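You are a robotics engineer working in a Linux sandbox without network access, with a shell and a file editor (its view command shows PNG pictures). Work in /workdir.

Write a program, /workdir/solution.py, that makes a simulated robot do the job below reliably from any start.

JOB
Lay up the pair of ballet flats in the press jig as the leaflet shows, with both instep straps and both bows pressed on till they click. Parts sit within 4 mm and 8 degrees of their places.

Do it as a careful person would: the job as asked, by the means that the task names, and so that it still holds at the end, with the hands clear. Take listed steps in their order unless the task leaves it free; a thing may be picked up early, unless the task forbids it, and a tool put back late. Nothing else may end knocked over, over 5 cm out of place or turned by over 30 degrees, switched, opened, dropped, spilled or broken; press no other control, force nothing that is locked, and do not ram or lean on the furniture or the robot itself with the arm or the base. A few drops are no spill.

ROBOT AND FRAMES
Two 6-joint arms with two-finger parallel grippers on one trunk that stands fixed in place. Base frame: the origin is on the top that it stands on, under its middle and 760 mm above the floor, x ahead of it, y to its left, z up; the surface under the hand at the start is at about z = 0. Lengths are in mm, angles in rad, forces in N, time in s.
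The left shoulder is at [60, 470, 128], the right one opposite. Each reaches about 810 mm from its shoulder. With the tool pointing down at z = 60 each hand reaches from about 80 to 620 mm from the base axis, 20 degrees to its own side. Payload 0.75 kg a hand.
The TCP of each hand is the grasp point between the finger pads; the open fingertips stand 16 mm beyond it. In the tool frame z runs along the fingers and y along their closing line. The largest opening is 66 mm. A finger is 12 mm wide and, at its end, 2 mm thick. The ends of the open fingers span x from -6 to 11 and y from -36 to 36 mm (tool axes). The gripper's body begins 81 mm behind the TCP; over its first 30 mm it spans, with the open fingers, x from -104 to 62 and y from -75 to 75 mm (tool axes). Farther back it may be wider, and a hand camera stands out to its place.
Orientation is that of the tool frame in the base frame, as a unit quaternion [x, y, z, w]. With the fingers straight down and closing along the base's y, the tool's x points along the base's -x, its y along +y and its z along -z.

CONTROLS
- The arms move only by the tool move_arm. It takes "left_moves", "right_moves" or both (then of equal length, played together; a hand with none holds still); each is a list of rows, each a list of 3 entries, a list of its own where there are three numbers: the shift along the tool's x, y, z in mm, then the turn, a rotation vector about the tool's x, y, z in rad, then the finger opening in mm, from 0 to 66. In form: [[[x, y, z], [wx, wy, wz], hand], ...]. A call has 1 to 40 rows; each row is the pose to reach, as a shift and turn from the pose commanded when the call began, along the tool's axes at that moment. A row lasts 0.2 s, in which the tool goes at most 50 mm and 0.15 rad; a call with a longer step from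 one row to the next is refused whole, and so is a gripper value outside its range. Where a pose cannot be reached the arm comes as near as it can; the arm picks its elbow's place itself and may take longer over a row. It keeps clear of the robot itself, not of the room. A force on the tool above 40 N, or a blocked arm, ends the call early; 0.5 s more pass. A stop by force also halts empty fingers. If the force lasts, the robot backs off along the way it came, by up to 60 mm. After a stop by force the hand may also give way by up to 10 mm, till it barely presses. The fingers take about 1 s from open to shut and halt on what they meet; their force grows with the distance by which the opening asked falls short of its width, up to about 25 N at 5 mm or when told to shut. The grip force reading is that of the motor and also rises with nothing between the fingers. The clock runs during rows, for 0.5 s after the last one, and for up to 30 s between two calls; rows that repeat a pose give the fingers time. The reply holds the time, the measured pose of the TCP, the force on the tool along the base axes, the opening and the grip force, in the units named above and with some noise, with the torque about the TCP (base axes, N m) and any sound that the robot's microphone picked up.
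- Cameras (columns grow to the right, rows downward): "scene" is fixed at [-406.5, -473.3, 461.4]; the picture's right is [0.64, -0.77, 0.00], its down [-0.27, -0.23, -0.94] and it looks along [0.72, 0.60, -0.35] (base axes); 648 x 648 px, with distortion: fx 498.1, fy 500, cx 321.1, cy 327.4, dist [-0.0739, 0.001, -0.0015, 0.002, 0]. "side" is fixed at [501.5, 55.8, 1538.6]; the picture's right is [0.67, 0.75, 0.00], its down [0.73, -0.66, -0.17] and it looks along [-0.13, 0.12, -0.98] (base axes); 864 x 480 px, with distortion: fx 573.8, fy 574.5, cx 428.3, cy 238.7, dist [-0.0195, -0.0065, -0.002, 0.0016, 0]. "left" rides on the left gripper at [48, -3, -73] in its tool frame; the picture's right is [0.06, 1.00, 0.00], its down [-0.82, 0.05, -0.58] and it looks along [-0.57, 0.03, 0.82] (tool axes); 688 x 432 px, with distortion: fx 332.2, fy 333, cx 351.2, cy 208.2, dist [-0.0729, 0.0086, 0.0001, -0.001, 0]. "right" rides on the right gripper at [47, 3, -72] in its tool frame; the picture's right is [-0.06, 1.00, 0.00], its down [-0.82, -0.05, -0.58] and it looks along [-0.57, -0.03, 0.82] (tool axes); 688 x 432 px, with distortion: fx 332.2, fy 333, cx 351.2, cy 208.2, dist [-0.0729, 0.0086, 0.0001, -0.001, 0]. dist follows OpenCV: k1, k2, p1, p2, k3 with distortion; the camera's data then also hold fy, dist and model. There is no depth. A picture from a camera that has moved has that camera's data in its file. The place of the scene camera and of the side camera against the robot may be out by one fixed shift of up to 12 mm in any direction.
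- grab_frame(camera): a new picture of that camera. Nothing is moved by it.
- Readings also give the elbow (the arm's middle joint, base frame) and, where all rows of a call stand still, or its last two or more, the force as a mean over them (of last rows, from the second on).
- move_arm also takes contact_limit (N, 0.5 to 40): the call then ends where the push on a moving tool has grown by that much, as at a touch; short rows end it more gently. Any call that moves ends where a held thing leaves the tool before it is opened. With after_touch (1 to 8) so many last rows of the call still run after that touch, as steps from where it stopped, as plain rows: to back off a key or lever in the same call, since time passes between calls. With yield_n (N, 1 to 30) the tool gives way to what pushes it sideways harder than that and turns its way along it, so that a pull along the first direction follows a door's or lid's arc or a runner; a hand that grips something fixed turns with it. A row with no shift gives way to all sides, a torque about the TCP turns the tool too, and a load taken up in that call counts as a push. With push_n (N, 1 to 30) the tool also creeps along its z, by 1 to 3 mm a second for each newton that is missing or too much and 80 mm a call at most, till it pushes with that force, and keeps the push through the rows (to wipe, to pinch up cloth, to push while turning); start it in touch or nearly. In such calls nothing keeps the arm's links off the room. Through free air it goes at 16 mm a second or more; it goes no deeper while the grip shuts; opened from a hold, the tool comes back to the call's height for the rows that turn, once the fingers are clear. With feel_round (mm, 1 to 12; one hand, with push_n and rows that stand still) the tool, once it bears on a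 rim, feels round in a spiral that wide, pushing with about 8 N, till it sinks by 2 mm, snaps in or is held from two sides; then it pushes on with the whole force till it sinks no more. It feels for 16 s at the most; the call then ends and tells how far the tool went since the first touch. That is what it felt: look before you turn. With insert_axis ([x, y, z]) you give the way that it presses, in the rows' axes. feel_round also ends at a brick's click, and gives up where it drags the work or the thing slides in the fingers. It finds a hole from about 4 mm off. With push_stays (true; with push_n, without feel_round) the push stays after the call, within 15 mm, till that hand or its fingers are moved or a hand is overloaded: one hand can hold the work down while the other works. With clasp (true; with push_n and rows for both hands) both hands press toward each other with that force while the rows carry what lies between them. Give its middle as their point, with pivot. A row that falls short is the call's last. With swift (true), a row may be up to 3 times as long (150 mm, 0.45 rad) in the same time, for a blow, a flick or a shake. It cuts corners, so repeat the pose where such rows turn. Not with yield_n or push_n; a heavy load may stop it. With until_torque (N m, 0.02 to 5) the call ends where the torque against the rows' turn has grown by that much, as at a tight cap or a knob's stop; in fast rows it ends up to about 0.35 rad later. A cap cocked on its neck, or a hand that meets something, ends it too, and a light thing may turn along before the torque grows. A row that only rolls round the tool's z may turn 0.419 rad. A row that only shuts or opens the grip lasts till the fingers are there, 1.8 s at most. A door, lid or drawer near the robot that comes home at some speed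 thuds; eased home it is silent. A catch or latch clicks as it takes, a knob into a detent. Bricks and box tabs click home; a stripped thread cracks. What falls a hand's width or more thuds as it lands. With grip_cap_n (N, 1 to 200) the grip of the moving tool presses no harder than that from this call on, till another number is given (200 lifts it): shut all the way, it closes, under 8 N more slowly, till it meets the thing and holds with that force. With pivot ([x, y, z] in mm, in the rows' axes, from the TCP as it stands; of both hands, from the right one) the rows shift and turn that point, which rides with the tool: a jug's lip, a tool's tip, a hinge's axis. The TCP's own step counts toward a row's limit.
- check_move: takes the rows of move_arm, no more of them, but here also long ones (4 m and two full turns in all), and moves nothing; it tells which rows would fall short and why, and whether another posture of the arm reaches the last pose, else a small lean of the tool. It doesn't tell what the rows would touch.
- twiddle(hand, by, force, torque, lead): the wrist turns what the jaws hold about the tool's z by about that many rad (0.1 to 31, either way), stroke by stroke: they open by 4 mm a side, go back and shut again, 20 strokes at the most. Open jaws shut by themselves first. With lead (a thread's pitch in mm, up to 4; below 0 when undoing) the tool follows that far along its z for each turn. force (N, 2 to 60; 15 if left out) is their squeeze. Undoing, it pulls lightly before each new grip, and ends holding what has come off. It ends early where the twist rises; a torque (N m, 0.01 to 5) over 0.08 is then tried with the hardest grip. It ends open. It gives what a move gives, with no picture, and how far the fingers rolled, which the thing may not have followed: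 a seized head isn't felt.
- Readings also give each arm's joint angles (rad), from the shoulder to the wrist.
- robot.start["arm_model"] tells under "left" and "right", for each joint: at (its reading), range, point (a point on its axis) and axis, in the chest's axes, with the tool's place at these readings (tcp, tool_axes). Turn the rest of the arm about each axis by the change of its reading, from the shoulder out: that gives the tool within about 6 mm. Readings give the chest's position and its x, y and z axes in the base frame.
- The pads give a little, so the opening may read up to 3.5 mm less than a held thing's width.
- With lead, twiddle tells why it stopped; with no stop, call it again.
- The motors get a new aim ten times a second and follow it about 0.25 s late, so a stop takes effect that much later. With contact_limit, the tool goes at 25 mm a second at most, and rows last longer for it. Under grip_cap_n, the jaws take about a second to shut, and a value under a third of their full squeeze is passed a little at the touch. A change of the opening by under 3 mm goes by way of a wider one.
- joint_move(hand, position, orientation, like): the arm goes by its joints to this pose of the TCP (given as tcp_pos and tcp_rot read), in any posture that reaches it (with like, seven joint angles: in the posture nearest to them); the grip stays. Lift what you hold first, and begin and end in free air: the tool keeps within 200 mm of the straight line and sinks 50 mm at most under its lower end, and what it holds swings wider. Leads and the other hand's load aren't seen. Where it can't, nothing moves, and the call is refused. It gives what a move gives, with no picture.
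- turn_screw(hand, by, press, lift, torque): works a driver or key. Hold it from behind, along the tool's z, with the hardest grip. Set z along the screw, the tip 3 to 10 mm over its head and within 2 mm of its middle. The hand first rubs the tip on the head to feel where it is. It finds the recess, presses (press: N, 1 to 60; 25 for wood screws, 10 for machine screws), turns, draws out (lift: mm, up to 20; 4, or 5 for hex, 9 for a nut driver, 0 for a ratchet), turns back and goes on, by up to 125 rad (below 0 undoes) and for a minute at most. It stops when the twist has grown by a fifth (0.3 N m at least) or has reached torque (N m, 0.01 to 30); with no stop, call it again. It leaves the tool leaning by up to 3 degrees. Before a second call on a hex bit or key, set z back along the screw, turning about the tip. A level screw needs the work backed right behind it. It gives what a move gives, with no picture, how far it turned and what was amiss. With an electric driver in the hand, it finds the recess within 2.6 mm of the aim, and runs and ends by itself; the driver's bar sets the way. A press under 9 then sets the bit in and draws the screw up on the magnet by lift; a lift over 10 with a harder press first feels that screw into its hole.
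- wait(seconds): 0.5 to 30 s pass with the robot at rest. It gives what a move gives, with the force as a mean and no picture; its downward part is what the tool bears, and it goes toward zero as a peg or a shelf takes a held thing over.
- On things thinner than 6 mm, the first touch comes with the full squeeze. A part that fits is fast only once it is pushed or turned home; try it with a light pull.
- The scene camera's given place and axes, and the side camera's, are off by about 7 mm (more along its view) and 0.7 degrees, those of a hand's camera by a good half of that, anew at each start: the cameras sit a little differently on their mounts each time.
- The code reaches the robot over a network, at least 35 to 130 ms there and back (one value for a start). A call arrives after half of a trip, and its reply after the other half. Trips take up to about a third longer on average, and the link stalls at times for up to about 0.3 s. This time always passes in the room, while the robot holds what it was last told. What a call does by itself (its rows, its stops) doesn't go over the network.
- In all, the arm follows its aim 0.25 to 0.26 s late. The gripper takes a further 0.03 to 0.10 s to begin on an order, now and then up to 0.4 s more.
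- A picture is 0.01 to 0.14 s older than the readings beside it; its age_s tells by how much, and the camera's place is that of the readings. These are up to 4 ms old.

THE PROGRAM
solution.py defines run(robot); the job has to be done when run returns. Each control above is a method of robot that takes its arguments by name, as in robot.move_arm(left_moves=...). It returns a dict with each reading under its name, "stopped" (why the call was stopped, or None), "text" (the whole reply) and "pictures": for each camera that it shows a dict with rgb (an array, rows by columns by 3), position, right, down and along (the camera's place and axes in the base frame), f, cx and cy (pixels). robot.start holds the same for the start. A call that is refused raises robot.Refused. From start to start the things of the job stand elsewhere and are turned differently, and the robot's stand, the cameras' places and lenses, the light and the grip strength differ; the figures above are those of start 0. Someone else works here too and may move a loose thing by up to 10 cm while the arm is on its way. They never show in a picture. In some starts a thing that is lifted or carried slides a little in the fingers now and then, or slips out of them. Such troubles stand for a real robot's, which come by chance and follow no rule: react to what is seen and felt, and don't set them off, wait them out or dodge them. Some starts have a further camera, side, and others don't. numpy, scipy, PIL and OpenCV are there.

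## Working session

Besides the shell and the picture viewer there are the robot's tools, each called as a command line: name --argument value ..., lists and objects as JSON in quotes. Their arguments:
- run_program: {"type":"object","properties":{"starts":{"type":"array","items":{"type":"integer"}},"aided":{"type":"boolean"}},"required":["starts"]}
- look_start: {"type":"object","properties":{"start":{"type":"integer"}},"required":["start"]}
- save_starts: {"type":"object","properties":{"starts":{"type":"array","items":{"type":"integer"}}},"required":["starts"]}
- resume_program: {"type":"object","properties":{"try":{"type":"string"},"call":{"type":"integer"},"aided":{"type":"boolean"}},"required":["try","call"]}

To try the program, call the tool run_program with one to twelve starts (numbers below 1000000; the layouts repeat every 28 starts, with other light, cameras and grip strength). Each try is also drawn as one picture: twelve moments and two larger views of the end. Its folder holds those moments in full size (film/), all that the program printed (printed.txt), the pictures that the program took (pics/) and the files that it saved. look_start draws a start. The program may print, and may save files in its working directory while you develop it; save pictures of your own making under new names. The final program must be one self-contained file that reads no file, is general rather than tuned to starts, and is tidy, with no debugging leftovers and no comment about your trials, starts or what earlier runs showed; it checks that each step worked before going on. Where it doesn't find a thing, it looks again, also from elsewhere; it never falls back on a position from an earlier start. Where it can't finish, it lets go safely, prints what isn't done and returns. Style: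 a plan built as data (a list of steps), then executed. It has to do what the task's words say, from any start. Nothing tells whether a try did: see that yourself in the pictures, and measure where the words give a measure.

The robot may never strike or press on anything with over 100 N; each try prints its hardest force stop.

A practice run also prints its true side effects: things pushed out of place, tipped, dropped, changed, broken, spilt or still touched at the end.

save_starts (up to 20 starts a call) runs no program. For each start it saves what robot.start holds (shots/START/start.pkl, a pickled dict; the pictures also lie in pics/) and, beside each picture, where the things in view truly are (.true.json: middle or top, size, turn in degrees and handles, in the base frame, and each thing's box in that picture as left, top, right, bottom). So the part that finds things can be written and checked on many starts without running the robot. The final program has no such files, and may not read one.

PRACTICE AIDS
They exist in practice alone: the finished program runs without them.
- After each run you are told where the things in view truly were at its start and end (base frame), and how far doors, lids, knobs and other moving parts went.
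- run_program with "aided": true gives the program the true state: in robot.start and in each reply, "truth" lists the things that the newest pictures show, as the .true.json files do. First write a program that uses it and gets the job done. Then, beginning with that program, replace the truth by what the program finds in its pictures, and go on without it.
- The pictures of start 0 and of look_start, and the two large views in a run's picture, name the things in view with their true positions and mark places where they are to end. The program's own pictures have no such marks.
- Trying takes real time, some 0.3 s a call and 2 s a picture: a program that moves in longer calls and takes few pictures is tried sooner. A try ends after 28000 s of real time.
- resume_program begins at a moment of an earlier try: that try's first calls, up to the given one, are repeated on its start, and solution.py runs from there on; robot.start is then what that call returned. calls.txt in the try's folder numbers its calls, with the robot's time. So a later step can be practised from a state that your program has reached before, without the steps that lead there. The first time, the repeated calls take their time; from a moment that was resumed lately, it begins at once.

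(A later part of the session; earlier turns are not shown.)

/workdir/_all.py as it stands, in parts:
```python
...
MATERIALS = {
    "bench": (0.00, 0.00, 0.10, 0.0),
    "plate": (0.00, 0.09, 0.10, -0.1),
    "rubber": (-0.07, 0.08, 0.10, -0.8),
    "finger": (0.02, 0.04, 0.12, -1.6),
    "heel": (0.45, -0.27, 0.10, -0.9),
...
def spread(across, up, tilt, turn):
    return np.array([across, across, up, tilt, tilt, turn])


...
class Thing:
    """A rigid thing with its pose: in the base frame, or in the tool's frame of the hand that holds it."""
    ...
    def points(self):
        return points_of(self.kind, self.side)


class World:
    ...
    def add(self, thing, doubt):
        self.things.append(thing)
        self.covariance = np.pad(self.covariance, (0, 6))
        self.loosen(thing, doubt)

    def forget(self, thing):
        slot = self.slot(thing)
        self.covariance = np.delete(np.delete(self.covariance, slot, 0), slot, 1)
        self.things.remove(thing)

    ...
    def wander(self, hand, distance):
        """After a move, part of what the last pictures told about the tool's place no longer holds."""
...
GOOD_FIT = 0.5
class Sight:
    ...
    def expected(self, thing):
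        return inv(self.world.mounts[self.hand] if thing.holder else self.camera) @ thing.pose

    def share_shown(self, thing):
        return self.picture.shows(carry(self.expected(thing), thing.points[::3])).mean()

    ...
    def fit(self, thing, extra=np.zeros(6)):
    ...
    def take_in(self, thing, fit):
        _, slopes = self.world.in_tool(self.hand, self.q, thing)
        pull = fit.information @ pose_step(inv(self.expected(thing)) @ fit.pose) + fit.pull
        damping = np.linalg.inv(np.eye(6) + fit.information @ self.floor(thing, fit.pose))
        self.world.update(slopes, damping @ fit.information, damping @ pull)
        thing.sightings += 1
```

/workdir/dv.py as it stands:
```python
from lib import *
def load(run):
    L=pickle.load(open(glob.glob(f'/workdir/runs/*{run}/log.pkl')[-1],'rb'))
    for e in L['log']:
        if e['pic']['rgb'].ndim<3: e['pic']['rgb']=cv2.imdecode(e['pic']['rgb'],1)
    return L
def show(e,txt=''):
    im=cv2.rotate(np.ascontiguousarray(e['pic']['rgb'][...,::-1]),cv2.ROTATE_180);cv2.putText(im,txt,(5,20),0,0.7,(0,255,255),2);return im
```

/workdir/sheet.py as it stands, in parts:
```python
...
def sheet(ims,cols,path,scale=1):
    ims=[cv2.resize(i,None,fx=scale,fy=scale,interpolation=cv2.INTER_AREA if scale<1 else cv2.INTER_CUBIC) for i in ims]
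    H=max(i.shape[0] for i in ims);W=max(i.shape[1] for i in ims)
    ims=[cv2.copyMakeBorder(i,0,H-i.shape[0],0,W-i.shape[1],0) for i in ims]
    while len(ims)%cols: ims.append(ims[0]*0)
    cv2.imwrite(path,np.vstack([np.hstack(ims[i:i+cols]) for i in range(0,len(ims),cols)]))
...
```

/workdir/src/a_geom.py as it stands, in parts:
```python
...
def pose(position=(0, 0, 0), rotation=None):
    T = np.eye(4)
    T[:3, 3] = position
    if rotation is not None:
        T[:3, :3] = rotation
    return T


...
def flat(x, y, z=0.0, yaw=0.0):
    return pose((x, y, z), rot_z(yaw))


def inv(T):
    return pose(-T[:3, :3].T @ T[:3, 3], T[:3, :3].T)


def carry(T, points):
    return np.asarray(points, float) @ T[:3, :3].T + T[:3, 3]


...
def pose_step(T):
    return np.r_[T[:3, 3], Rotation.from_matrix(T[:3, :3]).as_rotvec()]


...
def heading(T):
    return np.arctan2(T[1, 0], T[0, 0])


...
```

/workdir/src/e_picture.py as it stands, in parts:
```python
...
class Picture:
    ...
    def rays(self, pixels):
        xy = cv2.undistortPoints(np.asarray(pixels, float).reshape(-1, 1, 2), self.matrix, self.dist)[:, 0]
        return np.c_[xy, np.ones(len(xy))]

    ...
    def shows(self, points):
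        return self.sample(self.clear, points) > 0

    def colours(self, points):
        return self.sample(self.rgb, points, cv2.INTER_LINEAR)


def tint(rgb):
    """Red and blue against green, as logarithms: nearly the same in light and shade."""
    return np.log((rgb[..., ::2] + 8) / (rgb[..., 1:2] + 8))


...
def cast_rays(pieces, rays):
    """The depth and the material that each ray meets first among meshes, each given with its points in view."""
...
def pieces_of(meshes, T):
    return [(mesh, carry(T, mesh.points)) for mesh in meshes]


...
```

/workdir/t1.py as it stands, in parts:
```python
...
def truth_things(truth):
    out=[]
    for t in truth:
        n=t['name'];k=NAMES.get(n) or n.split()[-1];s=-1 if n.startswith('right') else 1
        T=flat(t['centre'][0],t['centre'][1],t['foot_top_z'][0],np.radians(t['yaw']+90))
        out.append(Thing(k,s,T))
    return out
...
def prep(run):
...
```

View /workdir/v/a.png

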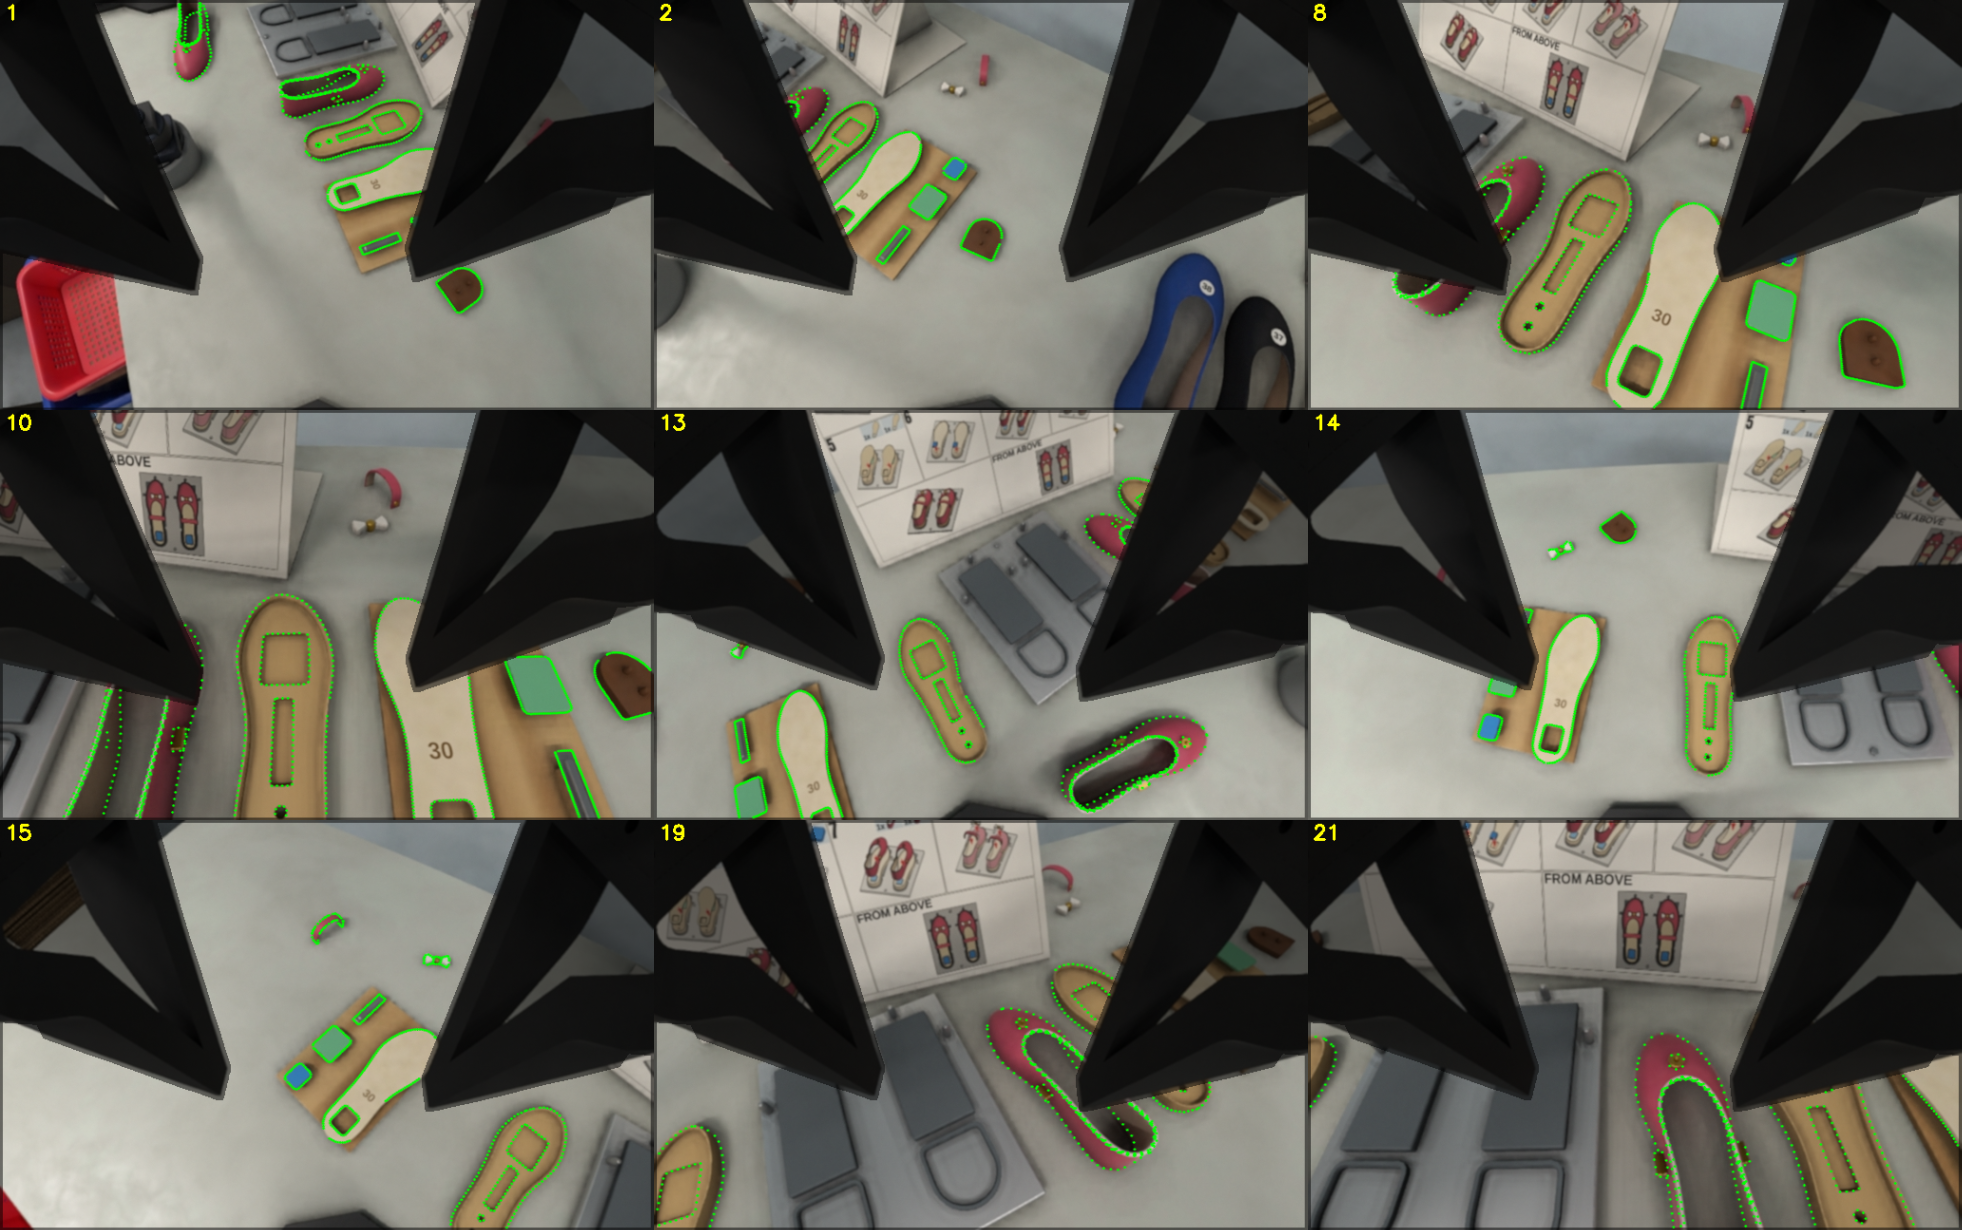

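```bash
cd /workdir; cat > t2.py <<'E'
from t1 import *
S0=pickle.load(open('fit2.pkl','rb'))[0]
g=lambda k:[T for kk,T in S0.values() if kk==k][0]
REL=inv(g('insole'))@g('tray')
def solve(run,verbose=False):
    L,W=prep('start'+run);seen={}
    for e in L:
        for t in truth_things(e['truth'] or []): seen[t.kind,tuple(t.pose[:2,3].round(-1))]=t
    for t in seen.values():
        W.add(t,spread(1,.3,.003,.01))
        if t.kind=='insole':
            W.add(Thing('tray',1,t.pose@flat(REL[0,3],REL[1,3]*t.side,-15)),spread(3,.3,.003,.02))
    order=[2,1,0,8,9,10,13,14,15,12,11,19,20,21]
    for rep in range(2):
      for i in order:
        e=L[i];S=e['S'];W.wander(e['cam'],1000);e['fits']=[]
        for t in sorted(W.things,key=lambda t:-np.ptp(t.points[:,0])*S.share_shown(t)/np.linalg.norm(S.expected(t)[:3,3])):
            if S.share_shown(t)<0.3 or S.expected(t)[2,3]>600: continue
            f=S.fit(t);ok=f.quality>GOOD_FIT and f.surprise<30
            if ok: S.take_in(t,f)
            e['fits'].append((t,f))
        e['C']=S.camera
      if rep==0:
        best=[]
        for y in(0,50,100,200):
            t=Thing('jig',1,flat(320,y));W.add(t,spread(5,.3,.003,.03));best.append((sum(L[i]['S'].fit(t).quality for i in(13,19,20,12)),y));W.forget(t)
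        W.add(Thing('jig',1,flat(320,max(best)[1])),spread(5,.3,.003,.03))
    return L,W
if __name__=='__main__':
  print(pose_step(REL),[ (k,pose_step(inv(g('tray'))@g(k))) for k in('insole','shank','cushion','gel')])
  stats={};out={}
  for run in map(str,range(28,38)):
    L,W=solve(run);Q={}
    for e in L:
        if 'C' not in e: continue
        S=e['S'];pic=S.picture
        for t,f in e['fits']: Q.setdefault(t.kind,[]).append(f.quality)
        uv=np.mgrid[3:688:3,3:432:3].reshape(2,-1).T;uv=uv[pic.clear[uv[:,1],uv[:,0]]>0];rays=pic.rays(uv)
        pieces=sum((pieces_of(t.meshes,inv(e['C'])@t.pose) for t in W.things if S.share_shown(t)>0),[])
        d,m=cast_rays(pieces,rays);M=np.full((144,230),-1);M[uv[:,1]//3,uv[:,0]//3]=m
        w=rays@e['C'][:3,:3].T;gp=e['C'][:3,3]+w*(-e['C'][2,3]/w[:,2])[:,None]
        bad=(m==0)&((gp[:,0]<0)|(gp[:,0]>440)|(np.abs(gp[:,1])>600)|(np.abs(gp[:,1])+gp[:,0]<200))
        rgb=pic.rgb[uv[:,1],uv[:,0]];F=np.c_[tint(rgb),np.log((rgb.mean(1)+8)/(pic.bench.mean()+8))]
        for k in np.unique(m):
            core=cv2.erode((M==k).astype(np.uint8),np.ones((2,2)) if list(MATERIALS)[k] in('gold','piping','steel','ribbon') else np.ones((3,3)))[uv[:,1]//3,uv[:,0]//3]>0
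            a=F[core&~bad&(m==k)];stats.setdefault(list(MATERIALS)[k],[]).append(a[np.random.permutation(len(a))[:200]])
    j=W.things[-1].pose
    print(run,'jig',j[:3,3],np.degrees(heading(j)).round(1),' '.join(f'{k}:{np.min(v):.2f}/{np.median(v):.2f}' for k,v in Q.items()))
    out[run]=dict(things=[(t.kind,t.side,t.pose) for t in W.things],C={i:e['C'] for i,e in enumerate(L) if 'C' in e})
  stats={k:np.vstack(v) for k,v in stats.items()}
  for k,a in stats.items():
    if len(a): print(f'{k:8}',len(a),*np.percentile(a,[3,16,50,84,97],axis=0).T)
  pickle.dump((stats,out),open('stats.pkl','wb'))
E
python3 t2.py
```

```text
[  5.01  37.06 -15.     0.     0.    -0.  ] [('insole', array([ -4.92, -37.07,  15.  ,   0.  ,   0.  ,   0.  ])), ('shank', array([60.33, 42.52, 15.  ,  0.  ,  0.  , -0.  ])), ('cushion', array([-12.95,  42.74,  15.  ,   0.  ,   0.  ,  -0.  ])), ('gel', array([-75.03,  42.44,  15.  ,   0.  ,   0.  ,  -0.  ]))]
28 jig [322.02 200.04   0.13] -0.1 insole:0.92/0.95 tray:0.77/0.86 upper:0.56/0.68 shank:0.00/0.90 cushion:0.75/0.93 gel:0.74/0.88 heel:0.88/0.99 sole:0.69/0.85 jig:0.60/0.76 bow:0.69/0.72 strap:0.83/0.83
29 jig [321.69 100.11   0.1 ] -0.0 insole:0.77/0.96 tray:0.81/0.88 sole:0.72/0.82 shank:0.82/0.93 heel:0.79/0.92 cushion:0.92/0.96 gel:0.87/0.94 upper:0.60/0.70 jig:0.57/0.73 bow:0.66/0.71 strap:0.93/0.95
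30 jig [322.08   0.13  -0.11] -0.0 sole:0.67/0.85 upper:0.47/0.57 heel:0.91/0.99 insole:0.93/0.97 jig:0.73/0.80 tray:0.60/0.87 gel:0.83/0.92 cushion:0.96/0.98 shank:0.87/0.91 strap:0.11/0.93 bow:0.69/0.76
31 jig [322.01 200.     0.2 ] -0.1 tray:0.69/0.91 insole:0.91/0.95 shank:0.00/0.92 cushion:0.87/0.96 heel:0.93/0.98 gel:0.00/0.86 sole:0.75/0.85 upper:0.64/0.72 jig:0.73/0.79 bow:0.77/0.78 strap:0.84/0.84
32 jig [321.72  -0.12   0.11] -0.0 sole:0.72/0.82 upper:0.59/0.72 insole:0.87/0.96 jig:0.72/0.82 tray:0.79/0.87 heel:0.90/0.99 cushion:0.96/0.98 gel:0.89/0.97 shank:0.93/0.94 bow:0.00/0.71 strap:0.95/0.95
33 jig [322.19 200.46  -0.04] -0.2 upper:0.51/0.59 insole:0.85/0.95 shank:0.00/0.93 cushion:0.85/0.95 heel:0.88/0.95 gel:0.74/0.86 sole:0.67/0.87 jig:0.56/0.71 tray:0.72/0.83 bow:0.69/0.74 strap:0.88/0.92
34 jig [321.81  -0.12   0.  ] -0.1 sole:0.64/0.83 upper:0.62/0.76 tray:0.85/0.88 insole:0.83/0.97 heel:0.81/0.99 jig:0.64/0.81 shank:0.84/0.90 cushion:0.85/0.97 gel:0.88/0.93 strap:0.78/0.89 bow:0.71/0.78
35 jig [321.77   0.05  -0.01] -0.0 upper:0.57/0.62 sole:0.74/0.84 heel:0.86/0.99 insole:0.92/0.97 jig:0.62/0.82 tray:0.77/0.87 cushion:0.96/0.98 shank:0.85/0.90 gel:0.54/0.93 strap:0.82/0.92 bow:0.72/0.82
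36 jig [322.06 100.08   0.04] 0.0 upper:0.58/0.68 insole:0.88/0.97 sole:0.80/0.87 tray:0.77/0.89 shank:0.00/0.93 cushion:0.85/0.97 gel:0.75/0.95 jig:0.65/0.76 heel:0.98/0.99 bow:0.69/0.73 strap:0.90/0.90
37 jig [321.84  99.81   0.17] 0.0 sole:0.78/0.88 insole:0.91/0.96 upper:0.59/0.69 jig:0.66/0.81 tray:0.00/0.79 shank:0.94/0.96 cushion:0.83/0.97 gel:0.65/0.92 heel:0.16/0.99 strap:0.82/0.85 bow:0.74/0.75
bench    28000 [-0.02 -0.01  0.    0.02  0.04] [-0.03 -0.02 -0.    0.    0.01] [-0.72 -0.15  0.01  0.13  0.23]
heel     8099 [0.27 0.34 0.37 0.39 0.42] [-0.37 -0.32 -0.28 -0.23 -0.12] [-1.27 -1.03 -0.89 -0.76 -0.56]
sole     24312 [0.18 0.19 0.2  0.21 0.24] [-0.37 -0.32 -0.3  -0.28 -0.26] [-0.81 -0.44 -0.21 -0.08  0.05]
pocket   11804 [0.18 0.19 0.2  0.21 0.22] [-0.33 -0.32 -0.31 -0.29 -0.27] [-0.44 -0.3  -0.18 -0.07  0.05]
wood     18840 [0.18 0.19 0.21 0.25 0.27] [-0.36 -0.33 -0.3  -0.28 -0.26] [-0.85 -0.55 -0.3  -0.17 -0.08]
steel    2198 [-0.06 -0.05 -0.03  0.02  0.09] [-0.08  0.01  0.05  0.07  0.08] [-0.75 -0.63 -0.51 -0.41 -0.27]
cushion  5813 [-0.48 -0.47 -0.46 -0.45 -0.44] [-0.23 -0.23 -0.22 -0.21 -0.2 ] [-0.36 -0.3  -0.24 -0.17 -0.06]
insole   19732 [0.06 0.07 0.07 0.08 0.09] [-0.13 -0.11 -0.1  -0.09 -0.08] [-0.07  0.03  0.12  0.19  0.29]
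window   3559 [0.19 0.21 0.22 0.24 0.25] [-0.37 -0.33 -0.29 -0.27 -0.21] [-1.19 -0.82 -0.5  -0.33 -0.21]
gel      1707 [-0.79 -0.77 -0.76 -0.72 -0.66] [0.4  0.4  0.42 0.43 0.44] [-0.53 -0.39 -0.28 -0.23 -0.21]
pink     18173 [0.54 0.67 0.76 0.81 0.83] [0.11 0.16 0.21 0.25 0.27] [-1.09 -0.85 -0.57 -0.35 -0.16]
lining   5871 [0.13 0.15 0.2  0.27 0.34] [-0.18 -0.15 -0.12 -0.1  -0.08] [-1.33 -1.13 -0.87 -0.6  -0.41]
piping   66 [0.06 0.07 0.11 0.21 0.26] [-0.01  0.01  0.02  0.04  0.05] [-0.32  0.02  0.24  0.31  0.39]
gold     1303 [0.15 0.22 0.28 0.42 0.68] [-1.15 -0.91 -0.75 -0.46 -0.14] [-1.28 -1.06 -0.76 -0.44 -0.05]
plate    22766 [-0.04 -0.03 -0.01  0.    0.02] [0.02 0.04 0.05 0.06 0.07] [-0.59 -0.37 -0.21  0.    0.2 ]
rubber   21392 [-0.08 -0.07 -0.06 -0.05 -0.04] [0.06 0.07 0.08 0.09 0.1 ] [-0.82 -0.7  -0.6  -0.47 -0.34]
ribbon   218 [0.01 0.01 0.02 0.03 0.04] [-0.01  0.    0.01  0.02  0.03] [-0.24  0.03  0.16  0.21  0.24]
```

```bash
cd /workdir; cat > t3.py <<'E'
from t1 import *
from scipy.optimize import minimize
stats,out=pickle.load(open('stats.pkl','rb'))
L,W=prep('start28');C=out['28']['C']
def rect(i,T,us,vs):
    U,V=np.meshgrid(us,vs);p=carry(inv(C[i])@T,np.stack([U,V,0*U],-1));pic=L[i]['S'].picture
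    return pic.colours(p)*(150/pic.bench.mean()),pic.shows(p)&(p[...,2]>0)
def plane(x,y,yaw,lean): return flat(x,y,0,yaw)@pose(rotation=np.array([[0,np.sin(lean),-np.cos(lean)],[-1,0,0],[0,np.cos(lean),np.sin(lean)]]))
I=[2,8,10,12,13,14,19,20,21]
def cost(a,blur):
    ims=[rect(i,plane(a[0],150,a[1]/100,a[2]/100),np.arange(-200,200,2.),np.arange(10,200,2.)) for i in I]
    g=np.array([cv2.GaussianBlur(tint(im)[...,0],(0,0),blur) for im,m in ims]);m=np.array([cv2.erode(m.astype(np.uint8),np.ones((9,9))) for im,m in ims])
    mean=(g*m).sum(0)/np.maximum(m.sum(0),1);return (((g-mean)**2)*m).sum()/np.maximum(m.sum(0)-1,0).sum()
a=np.array([470,0,58.])
for blur in(5,2,1): a=minimize(cost,a,args=(blur,),method='Nelder-Mead',options=dict(initial_simplex=a+np.vstack([np.zeros(3),np.eye(3)*blur*2]),xatol=.05,fatol=1)).x;print(a)
T=plane(a[0],150,a[1]/100,a[2]/100)
ims=[rect(i,T,np.arange(-260,260,.5),np.arange(320,-20,-.5)) for i in I]
A=np.array([np.where(m[...,None],im,np.nan) for im,m in ims]);im=np.nan_to_num(np.nanmedian(A,0)).clip(0,255).astype(np.uint8)[...,::-1].copy()
for u in range(-250,260,50): cv2.putText(im,str(u),((u+260)*2-10,675),0,.45,(0,255,255));cv2.line(im,((u+260)*2,650),((u+260)*2,660),(0,255,255))
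for v in range(0,320,50): cv2.putText(im,str(v),(12,(320-v)*2+4),0,.45,(0,255,255));cv2.line(im,(0,(320-v)*2),(10,(320-v)*2),(0,255,255))
t=tint(np.nan_to_num(np.nanmedian(A,0)).astype(np.float32));n,lab,st,ce=cv2.connectedComponentsWithStats(cv2.morphologyEx((t[...,0]>.3).astype(np.uint8),cv2.MORPH_CLOSE,np.ones((9,9))))
for s,c in zip(st[1:],ce[1:]):
    if s[4]>300: print('pink',c[0]/2-260,320-c[1]/2,s[2:4]/2,s[4]/4)
print('paper',np.median(t[560:600,500:560].reshape(-1,2),0),np.median(t[560:600,120:200].reshape(-1,2),0))
top=[rect(i,flat(0,0,0,-np.pi/2),np.arange(-420,100,1.),np.arange(760,420,-1.)) for i in(2,10,14,19)]
sheet([im,np.vstack([np.hstack([(a*m[...,None]).clip(0,255).astype(np.uint8)[...,::-1] for a,m in top[k:k+2]]) for k in(0,2)])],2,'v/a.png',.95)
E
python3 t3.py 2>&1 | grep -v Warn
```

```text
  A=np.array([np.where(m[...,None],im,np.nan) for im,m in ims]);im=np.nan_to_num(np.nanmedian(A,0)).clip(0,255).astype(np.uint8)[...,::-1].copy()
  t=tint(np.nan_to_num(np.nanmedian(A,0)).astype(np.float32));n,lab,st,ce=cv2.connectedComponentsWithStats(cv2.morphologyEx((t[...,0]>.3).astype(np.uint8),cv2.MORPH_CLOSE,np.ones((9,9))))
[457.04 -18.34  52.06]
[456.36 -18.59  52.93]
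[456.37 -18.56  53.  ]
pink 31.564796905222465 149.036750483559 [27.  32.5] 258.5
pink 135.12998266897745 151.47053726169844 [18. 16.] 144.25
pink 55.99907235621521 140.6604823747681 [26. 33.] 269.5
pink 158.34990253411308 143.9551656920078 [15.5 15.5] 128.25
pink -124.25079945180448 66.09981726815897 [38.5 43. ] 547.25
pink 76.76707317073169 64.66585365853658 [19.5 35. ] 410.0
pink 107.91100123609397 64.5902348578492 [19.5 35. ] 404.5
pink -90.79618117229128 55.20714920071049 [37.5 43. ] 563.0
paper [0.03 0.01] [0.03 0.  ]
```

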